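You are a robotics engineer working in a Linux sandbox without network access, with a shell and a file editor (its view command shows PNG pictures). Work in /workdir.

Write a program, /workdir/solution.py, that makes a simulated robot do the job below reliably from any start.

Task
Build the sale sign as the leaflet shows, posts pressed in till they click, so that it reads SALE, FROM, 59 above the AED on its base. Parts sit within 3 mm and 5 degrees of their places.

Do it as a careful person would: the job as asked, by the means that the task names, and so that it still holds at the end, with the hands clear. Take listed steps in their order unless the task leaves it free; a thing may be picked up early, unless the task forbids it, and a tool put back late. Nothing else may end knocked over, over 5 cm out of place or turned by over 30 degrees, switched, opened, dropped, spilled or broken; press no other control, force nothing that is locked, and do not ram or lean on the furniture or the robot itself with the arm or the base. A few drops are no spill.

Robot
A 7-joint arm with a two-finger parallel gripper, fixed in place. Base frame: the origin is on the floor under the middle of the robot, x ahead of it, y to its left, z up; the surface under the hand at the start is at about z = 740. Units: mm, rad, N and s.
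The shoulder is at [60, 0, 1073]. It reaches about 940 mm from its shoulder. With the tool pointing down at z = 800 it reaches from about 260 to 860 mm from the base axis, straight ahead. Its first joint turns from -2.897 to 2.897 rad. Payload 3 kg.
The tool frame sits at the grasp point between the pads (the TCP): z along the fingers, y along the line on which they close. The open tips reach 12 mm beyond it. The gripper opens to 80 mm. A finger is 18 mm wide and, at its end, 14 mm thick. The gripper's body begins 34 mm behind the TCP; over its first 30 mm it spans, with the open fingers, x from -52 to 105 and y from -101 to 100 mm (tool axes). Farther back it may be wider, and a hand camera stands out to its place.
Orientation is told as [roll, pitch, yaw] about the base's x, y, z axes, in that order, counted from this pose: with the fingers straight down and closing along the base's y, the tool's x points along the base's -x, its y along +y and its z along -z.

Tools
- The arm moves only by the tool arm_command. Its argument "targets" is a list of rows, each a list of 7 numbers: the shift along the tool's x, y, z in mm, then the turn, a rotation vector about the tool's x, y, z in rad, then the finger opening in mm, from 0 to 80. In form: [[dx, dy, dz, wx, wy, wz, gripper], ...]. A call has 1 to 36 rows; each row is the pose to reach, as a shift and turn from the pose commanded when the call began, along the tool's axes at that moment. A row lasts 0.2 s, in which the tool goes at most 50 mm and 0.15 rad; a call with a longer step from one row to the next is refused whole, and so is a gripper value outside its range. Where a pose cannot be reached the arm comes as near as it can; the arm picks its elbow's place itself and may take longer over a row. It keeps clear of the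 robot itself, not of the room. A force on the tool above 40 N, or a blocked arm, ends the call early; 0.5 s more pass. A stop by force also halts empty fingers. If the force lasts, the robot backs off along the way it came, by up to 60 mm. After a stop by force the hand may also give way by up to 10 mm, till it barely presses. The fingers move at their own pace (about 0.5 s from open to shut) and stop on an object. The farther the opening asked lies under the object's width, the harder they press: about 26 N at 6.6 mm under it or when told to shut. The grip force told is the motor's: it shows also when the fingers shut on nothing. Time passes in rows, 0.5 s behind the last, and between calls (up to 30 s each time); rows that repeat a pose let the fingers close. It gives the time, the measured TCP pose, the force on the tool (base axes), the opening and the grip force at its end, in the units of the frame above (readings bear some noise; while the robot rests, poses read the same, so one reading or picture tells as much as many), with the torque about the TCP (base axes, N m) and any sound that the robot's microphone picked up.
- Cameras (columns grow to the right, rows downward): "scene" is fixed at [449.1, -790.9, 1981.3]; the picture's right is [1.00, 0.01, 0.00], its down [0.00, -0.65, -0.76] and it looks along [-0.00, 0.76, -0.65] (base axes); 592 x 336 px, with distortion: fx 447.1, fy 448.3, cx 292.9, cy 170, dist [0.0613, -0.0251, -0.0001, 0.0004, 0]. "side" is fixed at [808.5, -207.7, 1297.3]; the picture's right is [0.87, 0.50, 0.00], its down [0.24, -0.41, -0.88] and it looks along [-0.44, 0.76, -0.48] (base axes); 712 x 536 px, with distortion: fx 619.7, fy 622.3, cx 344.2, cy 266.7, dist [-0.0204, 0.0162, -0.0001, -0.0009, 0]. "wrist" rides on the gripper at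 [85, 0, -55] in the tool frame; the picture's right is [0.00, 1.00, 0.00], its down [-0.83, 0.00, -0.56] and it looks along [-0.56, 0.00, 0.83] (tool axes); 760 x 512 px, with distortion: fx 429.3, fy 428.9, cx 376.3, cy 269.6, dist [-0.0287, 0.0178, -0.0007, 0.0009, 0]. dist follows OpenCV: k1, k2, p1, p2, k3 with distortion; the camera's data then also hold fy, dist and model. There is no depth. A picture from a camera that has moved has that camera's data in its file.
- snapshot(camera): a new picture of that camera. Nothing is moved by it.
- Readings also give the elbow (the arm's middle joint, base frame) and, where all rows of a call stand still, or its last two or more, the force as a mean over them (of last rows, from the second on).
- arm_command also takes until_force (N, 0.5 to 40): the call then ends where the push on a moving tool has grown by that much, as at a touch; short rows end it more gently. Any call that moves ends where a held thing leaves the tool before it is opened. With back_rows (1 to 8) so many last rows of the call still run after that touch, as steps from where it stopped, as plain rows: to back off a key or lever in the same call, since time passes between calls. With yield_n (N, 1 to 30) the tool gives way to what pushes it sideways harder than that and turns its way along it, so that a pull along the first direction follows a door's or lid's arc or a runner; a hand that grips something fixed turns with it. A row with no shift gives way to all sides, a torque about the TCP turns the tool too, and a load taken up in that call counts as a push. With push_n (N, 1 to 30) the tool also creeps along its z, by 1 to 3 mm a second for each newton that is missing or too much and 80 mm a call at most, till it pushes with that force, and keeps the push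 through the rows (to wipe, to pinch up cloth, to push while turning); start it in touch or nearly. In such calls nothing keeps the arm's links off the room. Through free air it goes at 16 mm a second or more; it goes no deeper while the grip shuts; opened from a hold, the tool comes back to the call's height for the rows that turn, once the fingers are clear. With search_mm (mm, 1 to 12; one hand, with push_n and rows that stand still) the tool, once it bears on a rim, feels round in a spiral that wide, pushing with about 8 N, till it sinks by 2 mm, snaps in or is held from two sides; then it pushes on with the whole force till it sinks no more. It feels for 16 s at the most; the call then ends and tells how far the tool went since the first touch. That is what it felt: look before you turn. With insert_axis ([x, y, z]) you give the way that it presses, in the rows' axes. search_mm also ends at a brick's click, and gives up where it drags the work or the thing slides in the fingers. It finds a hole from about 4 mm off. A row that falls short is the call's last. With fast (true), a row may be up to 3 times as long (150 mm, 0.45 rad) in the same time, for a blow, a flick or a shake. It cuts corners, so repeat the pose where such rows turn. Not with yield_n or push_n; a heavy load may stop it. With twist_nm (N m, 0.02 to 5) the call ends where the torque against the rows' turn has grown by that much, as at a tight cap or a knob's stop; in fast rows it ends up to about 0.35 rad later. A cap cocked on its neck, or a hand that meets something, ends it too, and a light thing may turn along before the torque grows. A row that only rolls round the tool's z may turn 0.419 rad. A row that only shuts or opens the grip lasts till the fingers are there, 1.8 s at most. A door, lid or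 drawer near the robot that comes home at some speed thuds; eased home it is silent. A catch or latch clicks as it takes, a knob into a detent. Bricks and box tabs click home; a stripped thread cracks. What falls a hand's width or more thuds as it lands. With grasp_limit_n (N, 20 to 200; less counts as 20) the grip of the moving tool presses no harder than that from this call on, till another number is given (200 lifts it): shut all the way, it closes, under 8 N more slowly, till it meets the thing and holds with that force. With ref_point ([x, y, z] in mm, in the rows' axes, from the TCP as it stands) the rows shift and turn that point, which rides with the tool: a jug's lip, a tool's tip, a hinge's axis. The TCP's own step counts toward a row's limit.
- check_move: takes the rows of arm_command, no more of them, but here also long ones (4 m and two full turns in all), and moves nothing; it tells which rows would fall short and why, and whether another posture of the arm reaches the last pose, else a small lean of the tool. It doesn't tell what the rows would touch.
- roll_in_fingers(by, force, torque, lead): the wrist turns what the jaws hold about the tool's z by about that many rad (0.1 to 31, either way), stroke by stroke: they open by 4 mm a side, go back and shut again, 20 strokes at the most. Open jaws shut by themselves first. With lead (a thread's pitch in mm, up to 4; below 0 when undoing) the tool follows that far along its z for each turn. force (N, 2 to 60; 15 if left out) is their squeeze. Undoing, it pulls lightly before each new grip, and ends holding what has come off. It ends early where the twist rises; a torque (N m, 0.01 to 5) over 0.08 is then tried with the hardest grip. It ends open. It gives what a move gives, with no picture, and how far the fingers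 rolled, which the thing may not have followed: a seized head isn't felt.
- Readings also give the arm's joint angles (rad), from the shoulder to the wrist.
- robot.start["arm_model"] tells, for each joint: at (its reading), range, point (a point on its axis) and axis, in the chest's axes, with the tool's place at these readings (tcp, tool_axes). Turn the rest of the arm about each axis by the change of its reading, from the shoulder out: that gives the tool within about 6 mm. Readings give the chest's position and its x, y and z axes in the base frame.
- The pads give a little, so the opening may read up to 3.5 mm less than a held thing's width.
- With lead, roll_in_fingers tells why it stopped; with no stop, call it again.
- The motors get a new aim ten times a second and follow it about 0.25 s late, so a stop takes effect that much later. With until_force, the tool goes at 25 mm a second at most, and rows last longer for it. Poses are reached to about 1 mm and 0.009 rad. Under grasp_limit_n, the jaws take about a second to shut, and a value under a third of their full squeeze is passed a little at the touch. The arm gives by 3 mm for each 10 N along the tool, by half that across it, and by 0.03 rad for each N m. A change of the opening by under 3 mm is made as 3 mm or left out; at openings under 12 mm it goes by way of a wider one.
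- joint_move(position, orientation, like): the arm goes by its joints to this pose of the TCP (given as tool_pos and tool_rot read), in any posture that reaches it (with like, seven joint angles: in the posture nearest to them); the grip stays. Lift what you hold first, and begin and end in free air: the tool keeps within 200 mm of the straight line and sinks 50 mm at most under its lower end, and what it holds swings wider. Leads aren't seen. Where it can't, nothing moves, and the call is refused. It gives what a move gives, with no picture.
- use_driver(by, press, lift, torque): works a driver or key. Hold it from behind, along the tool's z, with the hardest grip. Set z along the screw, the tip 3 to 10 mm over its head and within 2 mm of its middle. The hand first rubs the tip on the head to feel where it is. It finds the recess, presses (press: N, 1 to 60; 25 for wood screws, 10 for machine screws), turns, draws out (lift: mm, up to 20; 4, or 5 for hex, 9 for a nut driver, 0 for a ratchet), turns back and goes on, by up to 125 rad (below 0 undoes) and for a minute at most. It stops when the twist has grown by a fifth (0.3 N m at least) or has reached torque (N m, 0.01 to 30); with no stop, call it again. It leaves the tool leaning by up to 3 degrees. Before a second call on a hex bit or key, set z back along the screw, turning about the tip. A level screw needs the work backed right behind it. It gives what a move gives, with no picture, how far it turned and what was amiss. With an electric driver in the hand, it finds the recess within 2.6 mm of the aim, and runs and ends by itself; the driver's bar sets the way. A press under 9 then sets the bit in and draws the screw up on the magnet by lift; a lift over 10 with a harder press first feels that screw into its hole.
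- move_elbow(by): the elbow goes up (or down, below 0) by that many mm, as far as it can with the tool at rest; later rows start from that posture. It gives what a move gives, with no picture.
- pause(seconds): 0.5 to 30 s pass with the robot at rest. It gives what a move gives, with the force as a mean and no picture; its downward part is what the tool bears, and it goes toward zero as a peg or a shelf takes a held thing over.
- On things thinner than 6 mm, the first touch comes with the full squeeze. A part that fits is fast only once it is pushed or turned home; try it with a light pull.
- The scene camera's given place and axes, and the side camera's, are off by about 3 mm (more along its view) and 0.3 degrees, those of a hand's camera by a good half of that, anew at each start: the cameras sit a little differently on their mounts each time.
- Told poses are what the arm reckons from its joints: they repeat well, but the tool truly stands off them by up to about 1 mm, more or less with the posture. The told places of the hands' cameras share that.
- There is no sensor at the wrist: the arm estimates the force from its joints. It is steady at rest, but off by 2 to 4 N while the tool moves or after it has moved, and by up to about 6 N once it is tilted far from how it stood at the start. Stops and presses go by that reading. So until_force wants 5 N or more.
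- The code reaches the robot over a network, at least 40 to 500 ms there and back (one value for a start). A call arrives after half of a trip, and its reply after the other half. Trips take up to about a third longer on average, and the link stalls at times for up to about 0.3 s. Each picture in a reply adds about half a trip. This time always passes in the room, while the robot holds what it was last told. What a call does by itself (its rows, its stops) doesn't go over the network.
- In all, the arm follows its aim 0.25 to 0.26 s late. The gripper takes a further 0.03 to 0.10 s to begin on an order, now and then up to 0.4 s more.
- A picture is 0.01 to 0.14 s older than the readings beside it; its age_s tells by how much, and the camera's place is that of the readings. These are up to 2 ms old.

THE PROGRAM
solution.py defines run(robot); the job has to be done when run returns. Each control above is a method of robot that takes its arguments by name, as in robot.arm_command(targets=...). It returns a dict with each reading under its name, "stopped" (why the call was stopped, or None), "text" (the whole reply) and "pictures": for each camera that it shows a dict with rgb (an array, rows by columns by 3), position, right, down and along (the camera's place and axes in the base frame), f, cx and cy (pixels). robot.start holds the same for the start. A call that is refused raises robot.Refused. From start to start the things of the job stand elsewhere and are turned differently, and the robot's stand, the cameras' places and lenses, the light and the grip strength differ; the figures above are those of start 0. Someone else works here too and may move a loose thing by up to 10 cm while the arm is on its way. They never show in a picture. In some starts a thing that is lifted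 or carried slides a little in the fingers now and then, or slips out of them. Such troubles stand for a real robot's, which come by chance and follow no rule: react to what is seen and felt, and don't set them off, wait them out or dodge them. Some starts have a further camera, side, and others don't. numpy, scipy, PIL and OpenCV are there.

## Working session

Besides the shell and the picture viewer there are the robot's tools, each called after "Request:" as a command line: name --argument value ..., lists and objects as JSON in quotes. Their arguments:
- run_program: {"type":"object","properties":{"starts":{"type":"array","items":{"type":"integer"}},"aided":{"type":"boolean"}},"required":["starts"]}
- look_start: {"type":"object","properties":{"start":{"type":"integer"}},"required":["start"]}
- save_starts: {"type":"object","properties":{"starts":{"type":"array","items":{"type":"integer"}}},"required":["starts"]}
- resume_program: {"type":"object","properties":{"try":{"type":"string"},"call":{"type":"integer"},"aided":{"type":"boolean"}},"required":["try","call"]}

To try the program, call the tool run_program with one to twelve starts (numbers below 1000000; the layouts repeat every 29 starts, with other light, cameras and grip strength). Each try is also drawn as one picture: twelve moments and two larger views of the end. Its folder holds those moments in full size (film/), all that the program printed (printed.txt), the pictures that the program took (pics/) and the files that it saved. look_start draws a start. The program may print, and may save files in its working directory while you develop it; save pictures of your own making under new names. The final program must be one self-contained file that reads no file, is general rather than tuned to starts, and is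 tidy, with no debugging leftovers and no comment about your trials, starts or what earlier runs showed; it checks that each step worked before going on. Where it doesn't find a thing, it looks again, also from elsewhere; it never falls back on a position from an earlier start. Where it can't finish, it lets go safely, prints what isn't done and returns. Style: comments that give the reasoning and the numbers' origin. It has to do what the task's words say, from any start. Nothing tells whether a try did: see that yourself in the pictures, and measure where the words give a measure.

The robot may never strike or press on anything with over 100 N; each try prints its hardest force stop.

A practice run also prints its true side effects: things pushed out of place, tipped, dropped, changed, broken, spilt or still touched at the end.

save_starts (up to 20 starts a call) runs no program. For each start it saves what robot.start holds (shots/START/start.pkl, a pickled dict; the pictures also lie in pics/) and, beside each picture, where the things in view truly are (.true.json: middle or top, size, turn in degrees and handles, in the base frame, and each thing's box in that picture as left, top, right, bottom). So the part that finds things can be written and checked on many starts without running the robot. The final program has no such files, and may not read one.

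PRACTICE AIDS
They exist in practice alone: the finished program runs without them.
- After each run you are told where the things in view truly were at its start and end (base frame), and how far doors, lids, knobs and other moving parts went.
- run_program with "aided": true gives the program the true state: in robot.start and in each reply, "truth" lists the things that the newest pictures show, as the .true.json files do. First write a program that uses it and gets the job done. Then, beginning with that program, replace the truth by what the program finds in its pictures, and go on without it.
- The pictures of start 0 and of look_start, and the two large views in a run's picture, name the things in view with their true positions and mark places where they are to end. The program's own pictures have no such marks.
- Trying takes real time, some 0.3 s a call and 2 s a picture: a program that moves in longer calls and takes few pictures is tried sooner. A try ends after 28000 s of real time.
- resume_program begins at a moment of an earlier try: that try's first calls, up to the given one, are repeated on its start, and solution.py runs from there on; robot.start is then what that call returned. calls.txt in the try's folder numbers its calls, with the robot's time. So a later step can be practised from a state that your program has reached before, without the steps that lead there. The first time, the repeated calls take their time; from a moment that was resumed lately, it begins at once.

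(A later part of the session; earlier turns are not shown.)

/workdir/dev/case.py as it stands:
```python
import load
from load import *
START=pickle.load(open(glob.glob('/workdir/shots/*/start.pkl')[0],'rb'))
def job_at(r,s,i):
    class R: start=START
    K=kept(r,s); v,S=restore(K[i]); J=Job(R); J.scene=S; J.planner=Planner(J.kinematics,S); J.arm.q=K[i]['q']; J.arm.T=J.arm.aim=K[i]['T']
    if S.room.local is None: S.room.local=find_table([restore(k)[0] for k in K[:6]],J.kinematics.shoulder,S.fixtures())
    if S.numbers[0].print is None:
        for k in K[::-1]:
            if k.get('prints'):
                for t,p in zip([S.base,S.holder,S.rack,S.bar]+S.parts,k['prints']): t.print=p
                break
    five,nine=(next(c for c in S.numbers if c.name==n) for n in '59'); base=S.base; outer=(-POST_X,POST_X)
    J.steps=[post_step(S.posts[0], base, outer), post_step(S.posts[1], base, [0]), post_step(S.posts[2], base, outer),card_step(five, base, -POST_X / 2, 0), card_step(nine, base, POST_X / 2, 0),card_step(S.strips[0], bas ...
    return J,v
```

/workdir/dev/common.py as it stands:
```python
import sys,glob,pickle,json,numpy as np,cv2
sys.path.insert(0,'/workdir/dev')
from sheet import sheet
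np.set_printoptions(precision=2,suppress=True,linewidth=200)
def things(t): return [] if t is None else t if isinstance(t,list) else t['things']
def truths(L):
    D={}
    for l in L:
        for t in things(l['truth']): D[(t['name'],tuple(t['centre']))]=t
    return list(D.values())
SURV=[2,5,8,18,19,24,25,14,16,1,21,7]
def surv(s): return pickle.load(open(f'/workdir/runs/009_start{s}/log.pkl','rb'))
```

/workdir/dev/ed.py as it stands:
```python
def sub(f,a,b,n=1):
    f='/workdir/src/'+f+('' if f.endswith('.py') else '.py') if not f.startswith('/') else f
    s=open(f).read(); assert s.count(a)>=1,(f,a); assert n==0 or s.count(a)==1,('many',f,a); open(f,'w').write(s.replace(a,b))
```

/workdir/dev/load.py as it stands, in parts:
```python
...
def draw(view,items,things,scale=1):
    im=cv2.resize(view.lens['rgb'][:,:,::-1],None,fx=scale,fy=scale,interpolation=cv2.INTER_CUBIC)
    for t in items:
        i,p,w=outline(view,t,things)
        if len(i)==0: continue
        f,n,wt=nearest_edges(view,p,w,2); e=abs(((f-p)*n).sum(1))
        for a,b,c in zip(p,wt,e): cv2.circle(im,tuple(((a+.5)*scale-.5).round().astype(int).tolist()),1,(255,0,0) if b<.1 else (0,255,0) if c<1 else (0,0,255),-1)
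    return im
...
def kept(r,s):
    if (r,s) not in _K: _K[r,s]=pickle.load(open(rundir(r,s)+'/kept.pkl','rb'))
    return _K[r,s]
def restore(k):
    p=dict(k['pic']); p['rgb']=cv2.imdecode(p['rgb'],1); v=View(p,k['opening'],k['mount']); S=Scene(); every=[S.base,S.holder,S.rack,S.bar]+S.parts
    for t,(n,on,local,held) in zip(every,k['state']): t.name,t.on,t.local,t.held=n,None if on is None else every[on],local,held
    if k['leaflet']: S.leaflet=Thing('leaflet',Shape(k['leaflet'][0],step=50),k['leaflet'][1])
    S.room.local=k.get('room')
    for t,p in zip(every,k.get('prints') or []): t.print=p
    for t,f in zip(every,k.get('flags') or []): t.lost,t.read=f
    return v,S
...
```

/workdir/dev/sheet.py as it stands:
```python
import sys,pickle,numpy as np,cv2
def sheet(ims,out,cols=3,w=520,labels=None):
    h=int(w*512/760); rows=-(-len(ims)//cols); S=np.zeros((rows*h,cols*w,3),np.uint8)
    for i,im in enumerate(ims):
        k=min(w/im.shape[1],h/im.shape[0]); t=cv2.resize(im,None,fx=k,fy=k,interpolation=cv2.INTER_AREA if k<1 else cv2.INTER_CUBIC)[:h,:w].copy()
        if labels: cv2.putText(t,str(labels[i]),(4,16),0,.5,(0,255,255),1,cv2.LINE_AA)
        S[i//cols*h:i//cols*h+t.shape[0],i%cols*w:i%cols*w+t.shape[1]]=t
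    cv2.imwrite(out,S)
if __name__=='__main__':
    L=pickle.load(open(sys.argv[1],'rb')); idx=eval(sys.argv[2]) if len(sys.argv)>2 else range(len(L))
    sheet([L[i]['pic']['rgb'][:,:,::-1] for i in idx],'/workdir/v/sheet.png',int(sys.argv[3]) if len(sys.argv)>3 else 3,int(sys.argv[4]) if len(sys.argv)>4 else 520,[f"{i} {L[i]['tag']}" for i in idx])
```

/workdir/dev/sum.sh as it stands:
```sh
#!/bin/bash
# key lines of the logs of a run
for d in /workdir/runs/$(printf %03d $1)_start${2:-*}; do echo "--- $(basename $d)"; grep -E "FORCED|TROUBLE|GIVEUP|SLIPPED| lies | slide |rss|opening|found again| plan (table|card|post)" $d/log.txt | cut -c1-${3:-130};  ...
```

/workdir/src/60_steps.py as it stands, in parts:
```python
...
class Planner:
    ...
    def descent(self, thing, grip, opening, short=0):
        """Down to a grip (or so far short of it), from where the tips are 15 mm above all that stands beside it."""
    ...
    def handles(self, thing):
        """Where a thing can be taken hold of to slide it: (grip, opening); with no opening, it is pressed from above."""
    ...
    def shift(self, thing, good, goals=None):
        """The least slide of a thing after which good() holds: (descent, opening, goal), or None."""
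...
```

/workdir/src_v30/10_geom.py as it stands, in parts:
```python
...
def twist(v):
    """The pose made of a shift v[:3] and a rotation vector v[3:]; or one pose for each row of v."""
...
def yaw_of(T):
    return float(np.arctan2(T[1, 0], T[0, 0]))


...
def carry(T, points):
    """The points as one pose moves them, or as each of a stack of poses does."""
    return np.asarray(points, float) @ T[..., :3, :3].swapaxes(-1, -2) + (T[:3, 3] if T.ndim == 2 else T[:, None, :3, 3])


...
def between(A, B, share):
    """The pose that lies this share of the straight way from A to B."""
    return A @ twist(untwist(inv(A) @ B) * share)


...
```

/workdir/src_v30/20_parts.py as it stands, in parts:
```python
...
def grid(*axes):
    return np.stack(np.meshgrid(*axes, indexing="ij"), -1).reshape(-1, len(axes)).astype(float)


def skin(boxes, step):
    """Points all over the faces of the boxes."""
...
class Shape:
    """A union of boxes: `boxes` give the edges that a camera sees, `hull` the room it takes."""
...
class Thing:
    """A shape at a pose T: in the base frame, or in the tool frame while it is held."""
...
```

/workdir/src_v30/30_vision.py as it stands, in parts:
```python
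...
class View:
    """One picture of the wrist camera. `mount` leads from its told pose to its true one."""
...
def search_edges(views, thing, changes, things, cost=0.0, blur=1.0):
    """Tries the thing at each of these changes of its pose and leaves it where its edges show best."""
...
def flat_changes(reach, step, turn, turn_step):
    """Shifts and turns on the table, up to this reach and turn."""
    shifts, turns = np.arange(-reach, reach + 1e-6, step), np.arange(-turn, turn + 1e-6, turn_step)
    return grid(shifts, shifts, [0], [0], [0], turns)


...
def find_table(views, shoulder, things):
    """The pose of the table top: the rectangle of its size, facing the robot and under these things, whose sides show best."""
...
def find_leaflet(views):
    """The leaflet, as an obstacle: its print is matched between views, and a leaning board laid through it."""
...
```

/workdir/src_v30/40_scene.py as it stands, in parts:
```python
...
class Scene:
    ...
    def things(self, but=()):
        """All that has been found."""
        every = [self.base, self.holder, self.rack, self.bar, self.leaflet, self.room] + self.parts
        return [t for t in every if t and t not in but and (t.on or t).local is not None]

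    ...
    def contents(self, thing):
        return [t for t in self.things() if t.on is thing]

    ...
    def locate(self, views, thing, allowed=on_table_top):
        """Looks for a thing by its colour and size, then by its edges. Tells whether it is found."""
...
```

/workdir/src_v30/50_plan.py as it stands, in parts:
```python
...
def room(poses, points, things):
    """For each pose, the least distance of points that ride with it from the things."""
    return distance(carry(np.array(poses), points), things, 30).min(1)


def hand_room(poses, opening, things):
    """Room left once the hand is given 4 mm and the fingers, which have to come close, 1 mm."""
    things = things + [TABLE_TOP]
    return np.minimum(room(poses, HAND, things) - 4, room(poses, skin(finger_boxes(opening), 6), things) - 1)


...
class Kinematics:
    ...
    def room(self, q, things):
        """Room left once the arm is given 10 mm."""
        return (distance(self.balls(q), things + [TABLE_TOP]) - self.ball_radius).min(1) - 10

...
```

View /workdir/v/sheet.png

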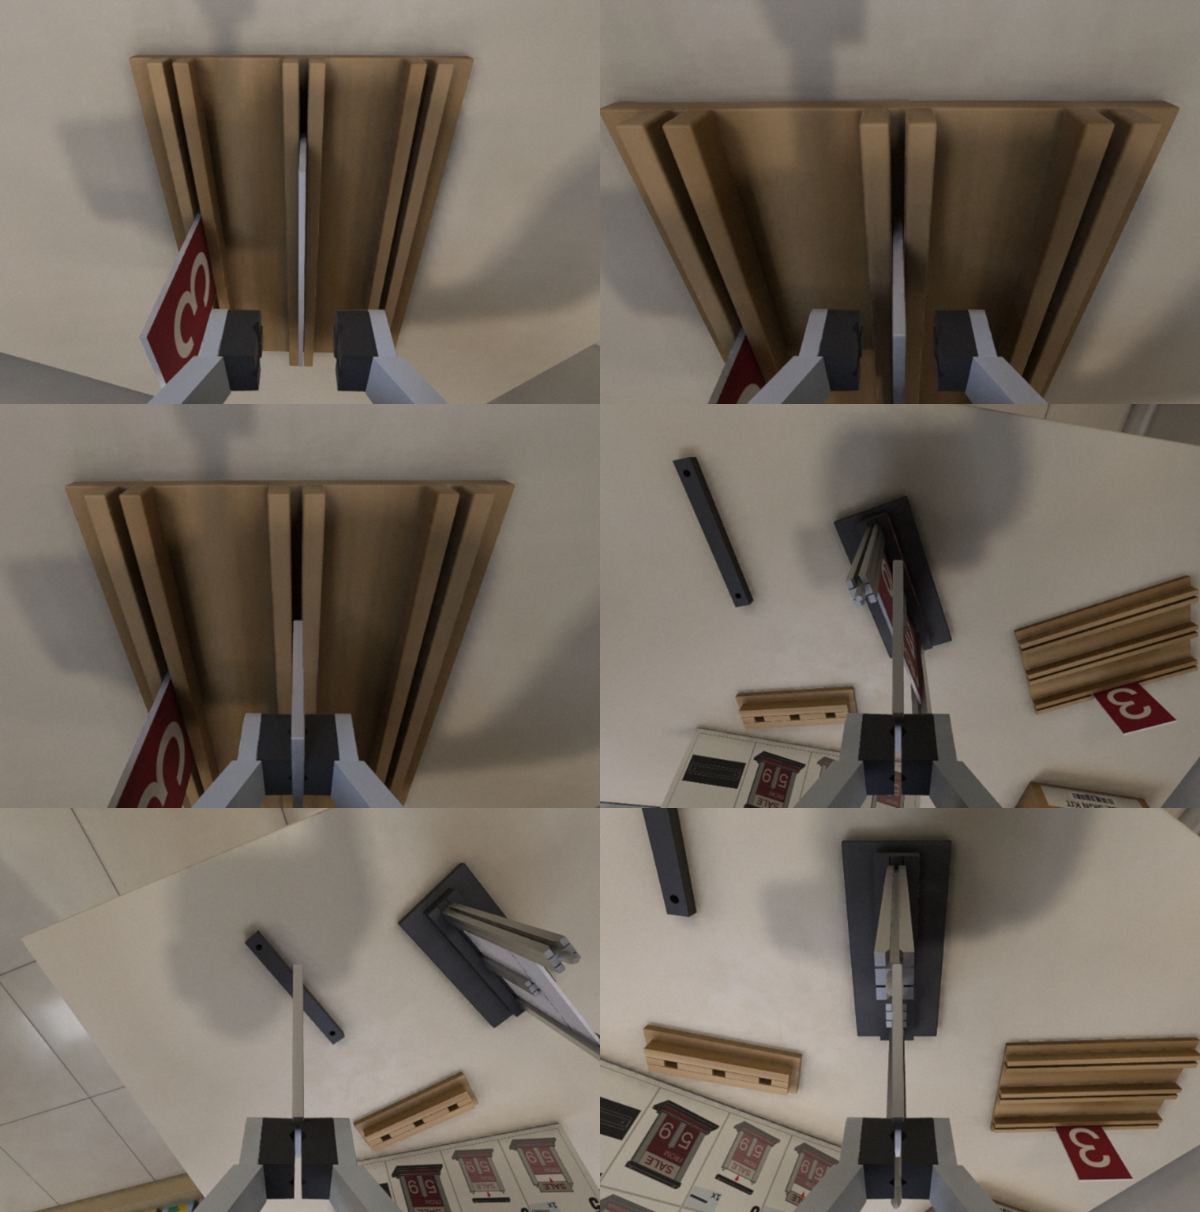

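```bash
cd /workdir; dev/sum.sh 31 '*' 170; tail -22 runs/031_start73/log.txt | cut -c1-150; grep -n "slide\|slid" runs/031_start67/log.txt
```

```text
--- 031_start64
  197 #31 TROUBLE the 5 slipped out of the fingers
  234 #37 lies None False [0.26 0.88 0.40] [231.8 692.7 791.6]
  234 #37 plan card rack 2.95 [0.00 4.32 89.0] [0.00 -0.70 -0.72] [-108.0 -62.5 8.00] [0.19 0.67 -0.72]
  338 #50 lies card rack True [0.00 -0.00 1.00] [53.0 665.5 798.2]
  667 #86 SLIPPED
  737 #96 SLIPPED
  791 #104 TROUBLE the SALE is not where it was
  827 #110 lies card rack True [-0.00 -0.10 0.99] [184.7 697.7 773.0]
  849 #113 SLIPPED
  921 #123 TROUBLE the top bar slipped out of the fingers
  955 #129 lies None True [0.00 0.00 1.00] [508.5 274.2 748.0]
 1008 #137 rss 338
--- 031_start67
  162 #29 slide card rack [-28.0 -70.0 0.00] 38 [0.00 0.00 -1.00]
  191 #31 found again card rack [0.47 -0.02 0.00]
  396 #69 slide card rack [19.7 49.9 0.00] 38 [0.00 0.00 -1.00]
  419 #71 found again card rack [0.29 0.08 0.00]
  426 #72 rss 268
--- 031_start73
   72 #13 SLIPPED
  172 #26 TROUBLE the second long post slipped out of the fingers
  208 #32 lies None True [0.03 -1.00 -0.05] [680.3 427.5 754.1]
  208 #32 plan post holder 3.14 [0.00 -7.00 39.3] [0.00 1.00 0.00] [60.0 0.00 29.0] [0.44 0.90 0.00]
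  302 #44 lies post holder True [-0.00 0.00 1.00] [807.7 274.9 864.9]
  430 #65 TROUBLE the FROM is not where it was
  482 #73 lies card rack True [-0.00 0.10 0.99] [259.9 478.0 767.8]
  581 #88 TROUBLE the top bar is not where it was
  615 #94 lies None True [0.00 0.00 1.00] [597.2 220.7 748.0]
  679 #104 rss 308
  662 #100 load 0.84 [-0.04 0.22 0.46 0.00 4.14 0.00] 1.01
  662 #100 check base 0.62 [1.06 0.19 0.00 0.00 0.00 -0.97]
  662 #100 off [0.98 -0.10 8.32 2.60 0.41 4.94]
  664 #101 check base 0.62 [-0.08 -0.31 0.00 0.00 0.00 1.96]
  664 #101 off [-0.06 -0.49 2.39 -5.21 2.31 -6.03]
  666 #102 held (0.85 0.85) [-0.04 0.44 3.47]
  666 #102 load 0.85 [-0.04 0.22 0.46 0.00 3.97 0.00] 0.99
  667 #102 down [0.00 0.00] False 0.08 0.00
  670 #102 way 2 (1061 1092) [1.03 -0.12 0.01 2.20 -0.34 0.98 1.38]
  676 #103 check base 0.74 [-0.24 1.18 0.00 0.00 0.00 -2.39]
  676 #103 seated top bar 1.00 0.74
  676 #103 way 2 (1092 1092) [1.03 -0.12 0.01 2.19 -0.34 0.98 1.38]
  679 #104 check base 0.70 [-0.07 -0.03 0.00 0.00 0.00 -1.69]
  679 #104 seated first long post 0.58 7.72
  679 #104 seated short post 0.82 1.40
  679 #104 seated second long post 0.59 0.52
  679 #104 seated 5 (0.93 -2)
  679 #104 seated 9 (0.94 -2)
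  679 #104 seated FROM (0.90 0)
  679 #104 seated SALE (0.98 0)
  679 #104 seated top bar 0.97 0.67
  679 #104 rss 308
88:  162 #29 slide card rack [-28.0 -70.0 0.00] 38 [0.00 0.00 -1.00]
91:  184 #30 slid [284.9 601.9 769.0] [1.70 3.70 -1.40] 20.20
202:  396 #69 slide card rack [19.7 49.9 0.00] 38 [0.00 0.00 -1.00]
205:  412 #70 slid [305.2 654.0 769.0] [-1.50 -0.30 -0.70] 20.20
```

View /workdir/runs/030_start67/film.png

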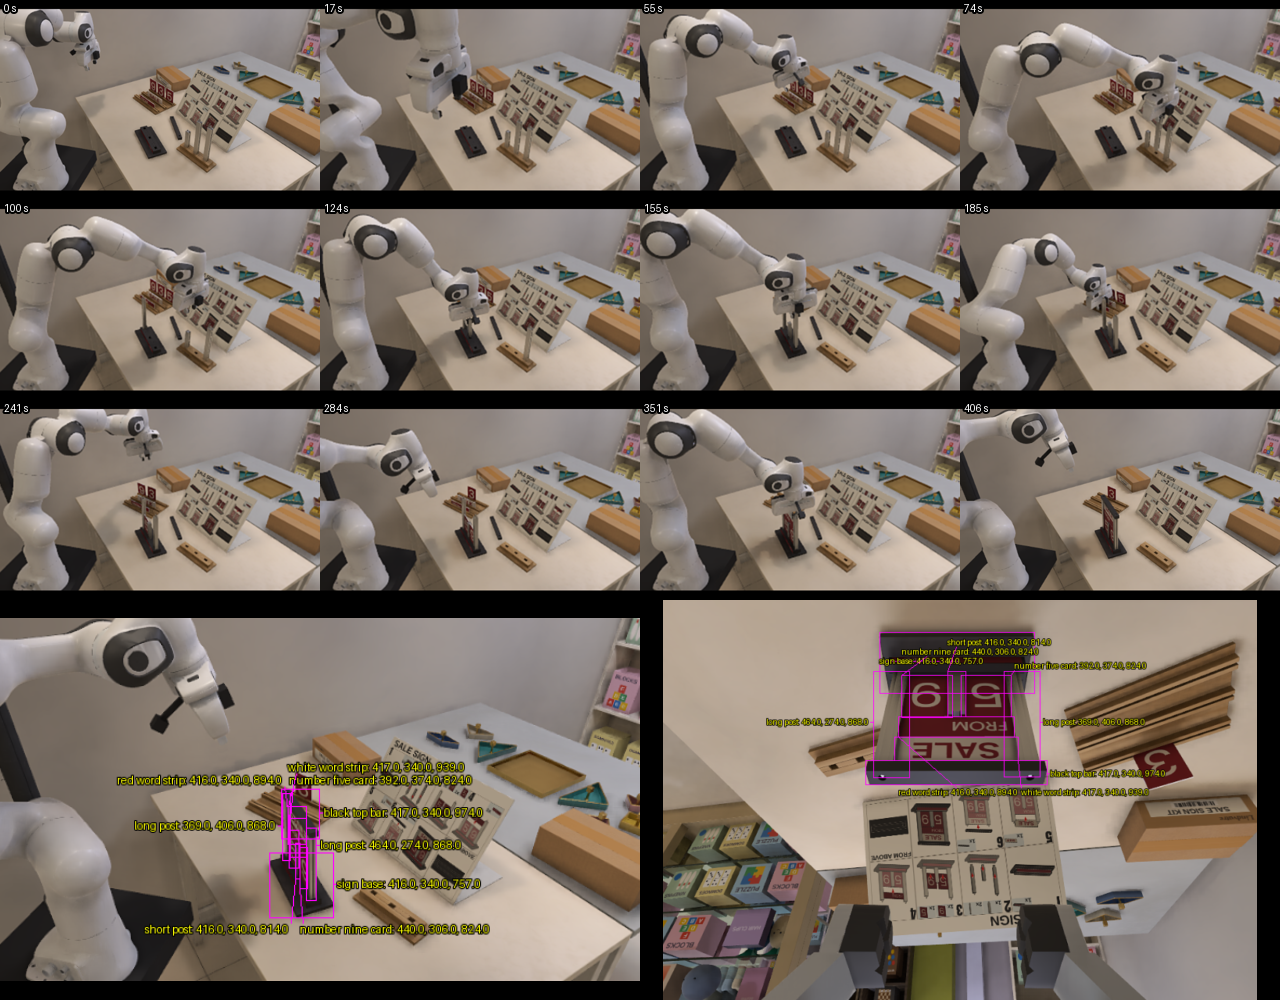

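```bash
cd /workdir/dev; cat load.py; cat t_d.py; sed -n 150,245p ../runs/030_start67/calls.txt | awk '{printf "%s:%s:%s ", $1,$2,substr($4,1,3)}'
```

```text
from common import *
import time
for f in sorted(glob.glob('/workdir/src/*.py')): exec(compile(open(f).read(),f,'exec'))
def true_pose(T,name,k=0):
    t=[t for t in T if t['name']==name][k]; return at(*t['centre'][:2],TABLE,np.radians(t['yaw']))
def true_fixtures(T):
    return dict(base=true_pose(T,'sign base'),bar=true_pose(T,'black top bar'),holder=true_pose(T,'short post')@at(60),rack=true_pose(T,'red word strip')@at(-10,62.5))
def err(A,B,sym=False):
    d=inv(A)@B; y=np.degrees(yaw_of(d))
    if sym: y=(y+90)%180-90
    return np.r_[d[:2,3],y].round(1)
def draw(view,items,things,scale=1):
    im=cv2.resize(view.lens['rgb'][:,:,::-1],None,fx=scale,fy=scale,interpolation=cv2.INTER_CUBIC)
    for t in items:
        i,p,w=outline(view,t,things)
        if len(i)==0: continue
        f,n,wt=nearest_edges(view,p,w,2); e=abs(((f-p)*n).sum(1))
        for a,b,c in zip(p,wt,e): cv2.circle(im,tuple(((a+.5)*scale-.5).round().astype(int).tolist()),1,(255,0,0) if b<.1 else (0,255,0) if c<1 else (0,0,255),-1)
    return im
def log(*a): print(*a) if VERBOSE else None
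VERBOSE=False
def odd(r): pass
def keep(*a): pass
def compare(*a): pass
def rundir(r,s): return glob.glob(f'/workdir/runs/{r:03d}_start{s}')[0]
_K={}
def kept(r,s):
    if (r,s) not in _K: _K[r,s]=pickle.load(open(rundir(r,s)+'/kept.pkl','rb'))
    return _K[r,s]
def restore(k):
    p=dict(k['pic']); p['rgb']=cv2.imdecode(p['rgb'],1); v=View(p,k['opening'],k['mount']); S=Scene(); every=[S.base,S.holder,S.rack,S.bar]+S.parts
    for t,(n,on,local,held) in zip(every,k['state']): t.name,t.on,t.local,t.held=n,None if on is None else every[on],local,held
    if k['leaflet']: S.leaflet=Thing('leaflet',Shape(k['leaflet'][0],step=50),k['leaflet'][1])
    S.room.local=k.get('room')
    for t,p in zip(every,k.get('prints') or []): t.print=p
    for t,f in zip(every,k.get('flags') or []): t.lost,t.read=f
    return v,S
def mishap(*a): pass
def true_of(*a): pass
def probed(o):
    v,S=restore(o['k']); part=next(t for t in S.things() if t.held)
    return carry(v.hand@o['grip'],part.shape.skin)[:,2].min()<TABLE+BASE_TOP+LONG+(PIN if part.shape is BAR else 0)-2 and part.shape not in POSTS and norm((v.hand[:2,3]-S.base.T[:2,3]))<110
from case import *
r,s,i=map(int,sys.argv[1:4])
J,v=job_at(r,s,i); S=J.scene; P=J.planner; step=next(st for st in J.steps if st.part.on is not S.base); part=step.part
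print(part.name,part.T[2,:3].round(2),carry(part.T,part.shape.middle).round(0),part.read)
def slide(th,pl): print('SLIDE',th.name,pl[1],(carry(pl[2],th.shape.middle)-carry(th.T,th.shape.middle)).round(0),pl[0].end[:3,2].round(2)); th.T=pl[2]; th in S.parts and setattr(th,'T',th.flat())
J.slide=slide
for n in range(7):
    t=time.time()
    try: tr=J.plan(step,[])
    except GiveUp as e: print(e,time.time()-t); break
    if not tr: print('  t',time.time()-t); continue
    print(tr.step.carrier.name,tr.dead_end,round(tr.cost,2),tr.grip[:3,3].round(0),'take',(part.T@tr.grip)[:3,2].round(2),'put',(tr.step.carrier.T@tr.place@tr.grip)[:3,2].round(2),tr.place[:3,3].round(0),tr.place[2,:3].round(1),'t %.1f'%(time.time()-t))
    if tr.step.carrier is S.base: break
    part.on,part.local=None,tr.step.carrier.T@tr.place
    if tr.step.carrier is not TABLE_TOP: part.read=True
    S.seat(part)
150:252.1:arm 151:252.2:sna 152:254.1:arm 153:256.5:joi 154:258.2:joi 155:262.6:arm 156:262.7:sna 157:264.2:arm 158:264.3:sna 159:265.5:arm 160:265.6:sna 161:266.7:arm 162:266.8:sna 163:268.4:arm 164:268.5:sna 165:276.5:arm 166:277.3:arm 167:278.3:arm 168:280.0:arm 169:283.5:joi 170:284.6:pau 171:284.7:sna 172:287.8:joi 173:289.8:joi 174:290.9:pau 175:291.1:sna 176:295.6:arm 177:295.8:sna 178:296.9:arm 179:299.2:arm 180:299.3:sna 181:300.7:arm 182:302.7:joi 183:306.4:arm 184:306.5:sna 185:307.9:arm 186:308.0:sna 187:310.0:arm 188:310.1:sna 189:314.3:arm 190:315.3:arm 191:316.5:arm 192:319.4:joi 193:320.5:pau 194:320.6:sna 195:323.4:joi 196:325.6:joi 197:326.7:pau 198:326.8:sna 199:331.0:arm 200:331.1:sna 201:332.2:arm 202:334.3:arm 203:334.4:sna 204:335.8:arm 205:337.3:joi 206:339.1:joi 207:342.7:arm 208:342.8:sna 209:344.3:arm 210:344.4:sna 211:346.4:arm 212:346.6:sna 213:350.8:arm 214:351.8:arm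 215:353.0:arm 216:356.6:joi 217:357.7:pau 218:357.9:sna 219:359.4:arm 220:361.8:joi 221:363.9:joi 222:368.5:arm 223:368.6:sna 224:371.0:arm 225:371.1:sna 226:372.2:arm 227:374.4:arm 228:374.5:sna 229:376.0:arm 230:381.1:joi 231:385.7:arm 232:385.8:sna 233:387.3:arm 234:387.4:sna 235:389.4:arm 236:389.5:sna 237:390.9:arm 238:392.3:arm 239:393.3:arm 240:394.6:arm 241:397.3:joi 242:398.4:pau 243:398.5:sna 244:400.1:arm 245:405.7:arm 
```

```bash
cd /workdir/dev; cat case.py; cat > t_t.py <<'EOF'
from case import *
r,s,i,j=map(int,sys.argv[1:5])
home=restore(kept(r,s)[j])[1].rack.T
J,v=job_at(r,s,i); S=J.scene; P=J.planner; th=S.rack
print(th.off(home), S.leaflet.shape.boxes, S.leaflet.T[:3,3])
moving=[th]+S.contents(th); points=np.vstack([carry(inv(th.T)@t.T,t.shape.skin[::3]) for t in moving]); others=S.things(but=moving)
print('now',room([th.T],points,others))
for share in np.arange(0,50,5)/th.off(home):
    g=between(home,th.T,share); print(round(share*th.off(home)),{t.name:room([g],points,[t])[0].round(1) for t in others if room([g],points,[t])[0]<30}, P.shift(th,lambda:True,[g]) is not None)
EOF
python t_t.py 31 67 69 28
```

```text
import load
from load import *
START=pickle.load(open(glob.glob('/workdir/shots/*/start.pkl')[0],'rb'))
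def job_at(r,s,i):
    class R: start=START
    K=kept(r,s); v,S=restore(K[i]); J=Job(R); J.scene=S; J.planner=Planner(J.kinematics,S); J.arm.q=K[i]['q']; J.arm.T=J.arm.aim=K[i]['T']
    if S.room.local is None: S.room.local=find_table([restore(k)[0] for k in K[:6]],J.kinematics.shoulder,S.fixtures())
    if S.numbers[0].print is None:
        for k in K[::-1]:
            if k.get('prints'):
                for t,p in zip([S.base,S.holder,S.rack,S.bar]+S.parts,k['prints']): t.print=p
                break
    five,nine=(next(c for c in S.numbers if c.name==n) for n in '59'); base=S.base; outer=(-POST_X,POST_X)
    J.steps=[post_step(S.posts[0], base, outer), post_step(S.posts[1], base, [0]), post_step(S.posts[2], base, outer),card_step(five, base, -POST_X / 2, 0), card_step(nine, base, POST_X / 2, 0),card_step(S.strips[0], base, 0, 100), card_step(S.strips[1], base, 0, 140), bar_step(S.bar, base)]
    return J,v
73.71606775701193 [[[-69.23  -4.     0.  ]
  [353.64  60.   302.  ]]] [550.14 600.58 740.  ]
now [30.]
0 {} True
5 {} True
10 {} True
15 {} True
20 {} True
25 {} True
30 {} True
35 {} True
40 {} True
45 {} True
```

```bash
cd /workdir/dev; cat common.py | head -30; head -c 700 ../runs/030_start67/pics/001_wrist.json; cat > t_t2.py <<'EOF'
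from case import *
import json
fs=sorted(glob.glob('/workdir/runs/030_start67/pics/*_wrist.png'))[1:]
J,v=job_at(31,67,69); S=J.scene; P=J.planner; th=S.rack
def V(f,op=80):
    p=json.load(open(f[:-3]+'json')); p['rgb']=cv2.imread(f)[:,:,::-1].copy(); return View(p,op,v.mount)
home=restore(kept(31,67)[28])[1].rack.T
last=V(fs[-1],40); print(th.T[:3,3],yaw_of(th.T)); print(S.locate([last],th)); print(th.T[:3,3],yaw_of(th.T),home[:3,3],yaw_of(home))
views=[V(f) for f in fs[:6]]
for w in views: w.mount=np.eye(4)
print(S.leaflet.shape.boxes,S.leaflet.T[:3,3],S.room.T[:3,3],yaw_of(S.room.T))
S.leaflet=find_leaflet(views); S.room.local=find_table(views,J.kinematics.shoulder,[S.base,S.holder,S.rack])
print(S.leaflet.shape.boxes,S.leaflet.T[:3,3],S.room.T[:3,3],yaw_of(S.room.T))
moving=[th]+S.contents(th); points=np.vstack([carry(inv(th.T)@t.T,t.shape.skin[::3]) for t in moving]); others=S.things(but=moving)
print('now',room([th.T],points,others))
for share in np.arange(0,50,5)/th.off(home):
    g=between(home,th.T,share); print(round(share*th.off(home)),{t.name:room([g],points,[t])[0].round(1) for t in others if room([g],points,[t])[0]<30}, P.shift(th,lambda:True,[g]) is not None)
for g,o in P.handles(th):
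    e=th.T@g; print(P.descent(th,g,o) is not None,{t.name:hand_room([e],o,[t])[0].round(1) for t in S.things() if hand_room([e],o,[t])[0]<10})
EOF
python t_t2.py
```

```text
import sys,glob,pickle,json,numpy as np,cv2
sys.path.insert(0,'/workdir/dev')
from sheet import sheet
np.set_printoptions(precision=2,suppress=True,linewidth=200)
def things(t): return [] if t is None else t if isinstance(t,list) else t['things']
def truths(L):
    D={}
    for l in L:
        for t in things(l['truth']): D[(t['name'],tuple(t['centre']))]=t
    return list(D.values())
SURV=[2,5,8,18,19,24,25,14,16,1,21,7]
def surv(s): return pickle.load(open(f'/workdir/runs/009_start{s}/log.pkl','rb'))
{"position": [-55.4, 541.8, 1110.0], "right": [-0.0024, 1.0, 0.0007], "down": [0.8267, 0.0016, 0.5625], "along": [0.5625, 0.002, -0.8268], "f": 429.3, "cx": 376.3, "cy": 269.6, "fy": 428.9, "dist": [-0.0287, 0.0178, -0.0007, 0.0009, 0], "model": "radial", "age_s": 0.039}[315.56 659.14 740.  ] -0.6544849720035625
True
[299.9  670.99 740.  ] -0.4551804846940776 [342.53 727.67 740.  ] -0.6549966640669624
[[[-69.23  -4.     0.  ]
  [353.64  60.   302.  ]]] [550.14 600.58 740.  ] [515.32 512.42 740.  ] -0.7907963267948951
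[[[-145.16   -4.      0.  ]
  [ 352.33   60.    302.  ]]] [535.09 608.13 740.  ] [515.42 512.32 740.  ] -0.7907963267948951
now [-4.87]
0 {'leaflet': np.float64(-29.7)} False
5 {'leaflet': np.float64(-30.3)} False
10 {'leaflet': np.float64(-30.4)} False
15 {'leaflet': np.float64(-29.3)} False
20 {'leaflet': np.float64(-27.1)} False
25 {'leaflet': np.float64(-24.8)} False
30 {'leaflet': np.float64(-23.3)} False
35 {'leaflet': np.float64(-22.2)} False
40 {'leaflet': np.float64(-21.1)} False
45 {'leaflet': np.float64(-20.0)} False
True {'card rack': np.float64(7.5)}
True {'card rack': np.float64(7.5)}
True {'card rack': np.float64(7.5)}
True {'card rack': np.float64(7.5)}
True {'card rack': np.float64(7.5)}
True {'card rack': np.float64(7.5)}
```

```bash
cd /workdir/dev; cat > mk_l.py <<'EOF'
from load import *
import os
out=[]
for d in sorted(glob.glob('/workdir/runs/0[123]*_start*')):
    if not os.path.exists(d+'/kept.pkl'): continue
    try: K=pickle.load(open(d+'/kept.pkl','rb'))
    except Exception as e: continue
    if len(K)<7 or 'pic' not in K[0]: continue
    L=[t for k in K[:12] for t in things(k['truth']) if 'leaflet' in t['name']]
    if not L: continue
    s=int(d.split('start')[1])
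    out.append((s,d,L[0],[k['pic'] for k in K[:6]]))
D={o[0]:o for o in out}; print(len(out),sorted(D)); print(out[0][2])
pickle.dump(list(D.values()),open('/workdir/cases/leaf.pkl','wb'))
EOF
python mk_l.py
```

```text
91 [0, 1, 2, 3, 4, 5, 6, 7, 8, 9, 10, 11, 12, 13, 14, 15, 16, 17, 18, 19, 20, 21, 22, 23, 24, 25, 26, 27, 28, 64, 67, 73]
{'name': 'sale sign leaflet', 'centre': [736.0, 680.0, 873.0], 'size': [420.0, 193.0, 265.0], 'yaw': -44.0, 'tilt': 0, 'foot_top_z': [740.0, 1005.0]}
```

```bash
cd /workdir/dev; cat > t_l.py <<'EOF'
from load import *
C=pickle.load(open('/workdir/cases/leaf.pkl','rb'))
def V(p): p=dict(p); p['rgb']=cv2.imdecode(p['rgb'],1); return View(p,80,np.eye(4))
for s,d,t,pics in C:
    views=[V(p) for p in pics]; t0=time.time(); L=find_leaflet(views)
    if L is None: print(s,None); continue
    T=at(*t['centre'][:2],TABLE,np.radians(t['yaw'])); b=L.shape.boxes[0]
    e=carry(inv(T)@L.T,[[b[0,0],0,0],[b[1,0],0,0]])
    print(s,'ends',e[:,0].round(0),'foot',e[:,1].round(0),'t %.1f'%(time.time()-t0))
EOF
python t_l.py
```

```text
0 ends [-212.  203.] foot [-92. -97.] t 0.5
4 ends [-224.  206.] foot [-101.  -87.] t 0.6
1 ends [-219.  208.] foot [-103.  -97.] t 0.5
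10 ends [-235.  206.] foot [-98. -95.] t 0.4
11 ends [-224.  206.] foot [-99. -98.] t 0.5
12 ends [-208.  204.] foot [-85. -80.] t 0.5
2 ends [-249.  210.] foot [-89. -97.] t 0.4
3 ends [-213.  207.] foot [-89. -89.] t 0.5
5 ends [-210.  208.] foot [-83. -89.] t 0.4
6 ends [-225.  203.] foot [-91. -86.] t 0.4
7 ends [-209.  205.] foot [-94. -90.] t 0.5
8 ends [-209.  204.] foot [-84. -82.] t 0.5
9 ends [-235.  201.] foot [-98. -94.] t 0.6
13 ends [-222.  208.] foot [-92. -93.] t 0.5
14 ends [-237.  205.] foot [-91. -94.] t 0.5
15 ends [-213.  209.] foot [-89. -87.] t 0.6
16 ends [-225.  207.] foot [-107. -104.] t 0.5
17 ends [-213.  210.] foot [-96. -88.] t 0.5
18 ends [-223.  196.] foot [-83. -92.] t 0.5
20 ends [-213.  201.] foot [-86. -83.] t 0.6
21 ends [-226.  203.] foot [ -92. -102.] t 0.6
22 ends [-219.  205.] foot [-96. -99.] t 0.4
23 ends [-220.  211.] foot [-98. -96.] t 0.5
24 ends [-220.  209.] foot [-88. -92.] t 0.5
25 ends [-213.  210.] foot [-93. -90.] t 0.7
26 ends [-220.  206.] foot [-100.  -95.] t 0.5
27 ends [-233.  202.] foot [-100.  -96.] t 0.6
28 ends [-222.  201.] foot [-90. -91.] t 0.7
19 ends [-215.  201.] foot [-95. -97.] t 0.5
64 ends [-212.  203.] foot [-83. -79.] t 0.5
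67 ends [-217.  206.] foot [-93. -89.] t 0.6
73 ends [-216.  208.] foot [-97. -96.] t 0.5
```

```bash
cd /workdir/dev; cat > e.py <<'EOF'
from ed import sub
sub('30_vision','''    p = p[abs(p[:, 0] - np.median(p[:, 0])) < LEAFLET_SIZE[0] * 0.8]
    left, right = np.percentile(p[:, 0], (2, 98))
    # It is somewhere between the two places at which it would still cover all that was matched.
    span = (min(left, right - LEAFLET_SIZE[0] + 20), max(right, left + LEAFLET_SIZE[0] - 20))
    return Thing("leaflet", Shape([box(span, (-4, 60), (0, LEAFLET_SIZE[1] + 5))], step=50),
                 at(z=TABLE, yaw=yaw) @ twist([0, foot, 0, -LEAFLET_LEAN, 0, 0]))
''','''    # It stands about where it covers most of the matches; its outline then tells where exactly.
    middles, lean = np.arange(*np.percentile(p[:, 0], (0, 100)), 5), twist([0, 0, 0, -LEAFLET_LEAN, 0, 0])
    covered = (abs(p[:, :1] - middles) < LEAFLET.high[0]).sum(0)
    middle = np.median(middles[covered >= 0.97 * covered.max()])
    leaflet = Thing("leaflet", LEAFLET, at(z=TABLE, yaw=yaw) @ at(middle, foot) @ lean)
    for changes in (grid(np.arange(-60, 61, 3), np.arange(-21, 22, 3), [0], [0], [0], np.arange(-4, 5) * 0.015), flat_changes(3, 1, 0.012, 0.004)):
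        search_edges(views, leaflet, inv(lean) @ twist(changes) @ lean, [], blur=1.5)
    return leaflet
''')
sub('20_parts','''LEAFLET_SIZE, LEAFLET_LEAN = (420.0, 297.0), 0.47     # an A3 board that leans back
''','''LEAFLET = Shape([box(210, (0, 2), (0, 297))], [box(213, (-4, 60), (0, 302))], step=25)      # an A3 board on a prop
LEAFLET_LEAN = 0.47
''')
EOF
python e.py; cat >> t_l.py <<'EOF'
import json
fs=sorted(glob.glob('/workdir/runs/030_start67/pics/*_wrist.png'))[1:7]
def W(f):
    p=json.load(open(f[:-3]+'json')); p['rgb']=cv2.imread(f)[:,:,::-1].copy(); return View(p,80,np.eye(4))
L=find_leaflet([W(f) for f in fs]); t=[c for c in C if c[0]==67][0][2]; T=at(*t['centre'][:2],TABLE,np.radians(t['yaw'])); print(carry(inv(T)@L.T,[[-210,0,0],[210,0,0]]))
EOF
python t_l.py
```

```text
0 ends [-210.  210.] foot [-82. -85.] t 0.7
4 ends [-213.  207.] foot [-92. -88.] t 0.8
1 ends [-210.  210.] foot [-85. -92.] t 0.8
10 ends [-209.  211.] foot [-81. -89.] t 0.7
11 ends [-208.  212.] foot [-82. -81.] t 0.7
12 ends [-210.  210.] foot [-84. -95.] t 0.7
2 ends [-210.  210.] foot [-79. -80.] t 0.6
3 ends [-214.  206.] foot [-75. -80.] t 0.7
5 ends [-205.  215.] foot [-76. -77.] t 0.7
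6 ends [-214.  206.] foot [-87. -84.] t 0.6
7 ends [-212.  208.] foot [-91. -89.] t 0.7
8 ends [-211.  209.] foot [-71. -71.] t 0.6
9 ends [-212.  208.] foot [-80. -76.] t 0.8
13 ends [-208.  212.] foot [-79. -85.] t 0.6
14 ends [-207.  213.] foot [-84. -79.] t 0.6
15 ends [-207.  213.] foot [-76. -84.] t 0.8
16 ends [-208.  212.] foot [-86. -86.] t 0.7
17 ends [-211.  209.] foot [-82. -79.] t 0.7
18 ends [-206.  213.] foot [-85. -95.] t 0.6
20 ends [-211.  208.] foot [-81. -72.] t 0.7
21 ends [-211.  209.] foot [-84. -86.] t 0.8
22 ends [-213.  207.] foot [-80. -79.] t 0.6
23 ends [-206.  214.] foot [-83. -86.] t 0.8
24 ends [-209.  211.] foot [-84. -76.] t 0.7
25 ends [-208.  212.] foot [-82. -83.] t 0.9
26 ends [-211.  209.] foot [-93. -93.] t 0.7
27 ends [-214.  206.] foot [-80. -89.] t 0.8
28 ends [-212.  208.] foot [-68. -85.] t 0.9
19 ends [-214.  206.] foot [-81. -95.] t 0.7
64 ends [-212.  208.] foot [-92. -86.] t 0.6
67 ends [-206.  214.] foot [-82. -73.] t 0.8
73 ends [-208.  212.] foot [-92. -83.] t 0.8
[[-205.18  -79.76   -0.  ]
 [ 214.78  -73.92    0.  ]]
```

```bash
cd /workdir/dev; cat > t_l2.py <<'EOF'
from load import *
C=pickle.load(open('/workdir/cases/leaf.pkl','rb'))
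def V(p): p=dict(p); p['rgb']=cv2.imdecode(p['rgb'],1); return View(p,80,np.eye(4))
ims=[];lab=[]
for s,d,t,pics in C:
    if s not in (8,28,26): continue
    views=[V(p) for p in pics]; L=find_leaflet(views)
    for i in (2,3): ims.append(draw(views[i],[L],[])); lab.append(str(s))
sheet(ims,'/workdir/v/sheet.png',2,700,lab)
EOF
python t_l2.py
```

```text
(no output)
```

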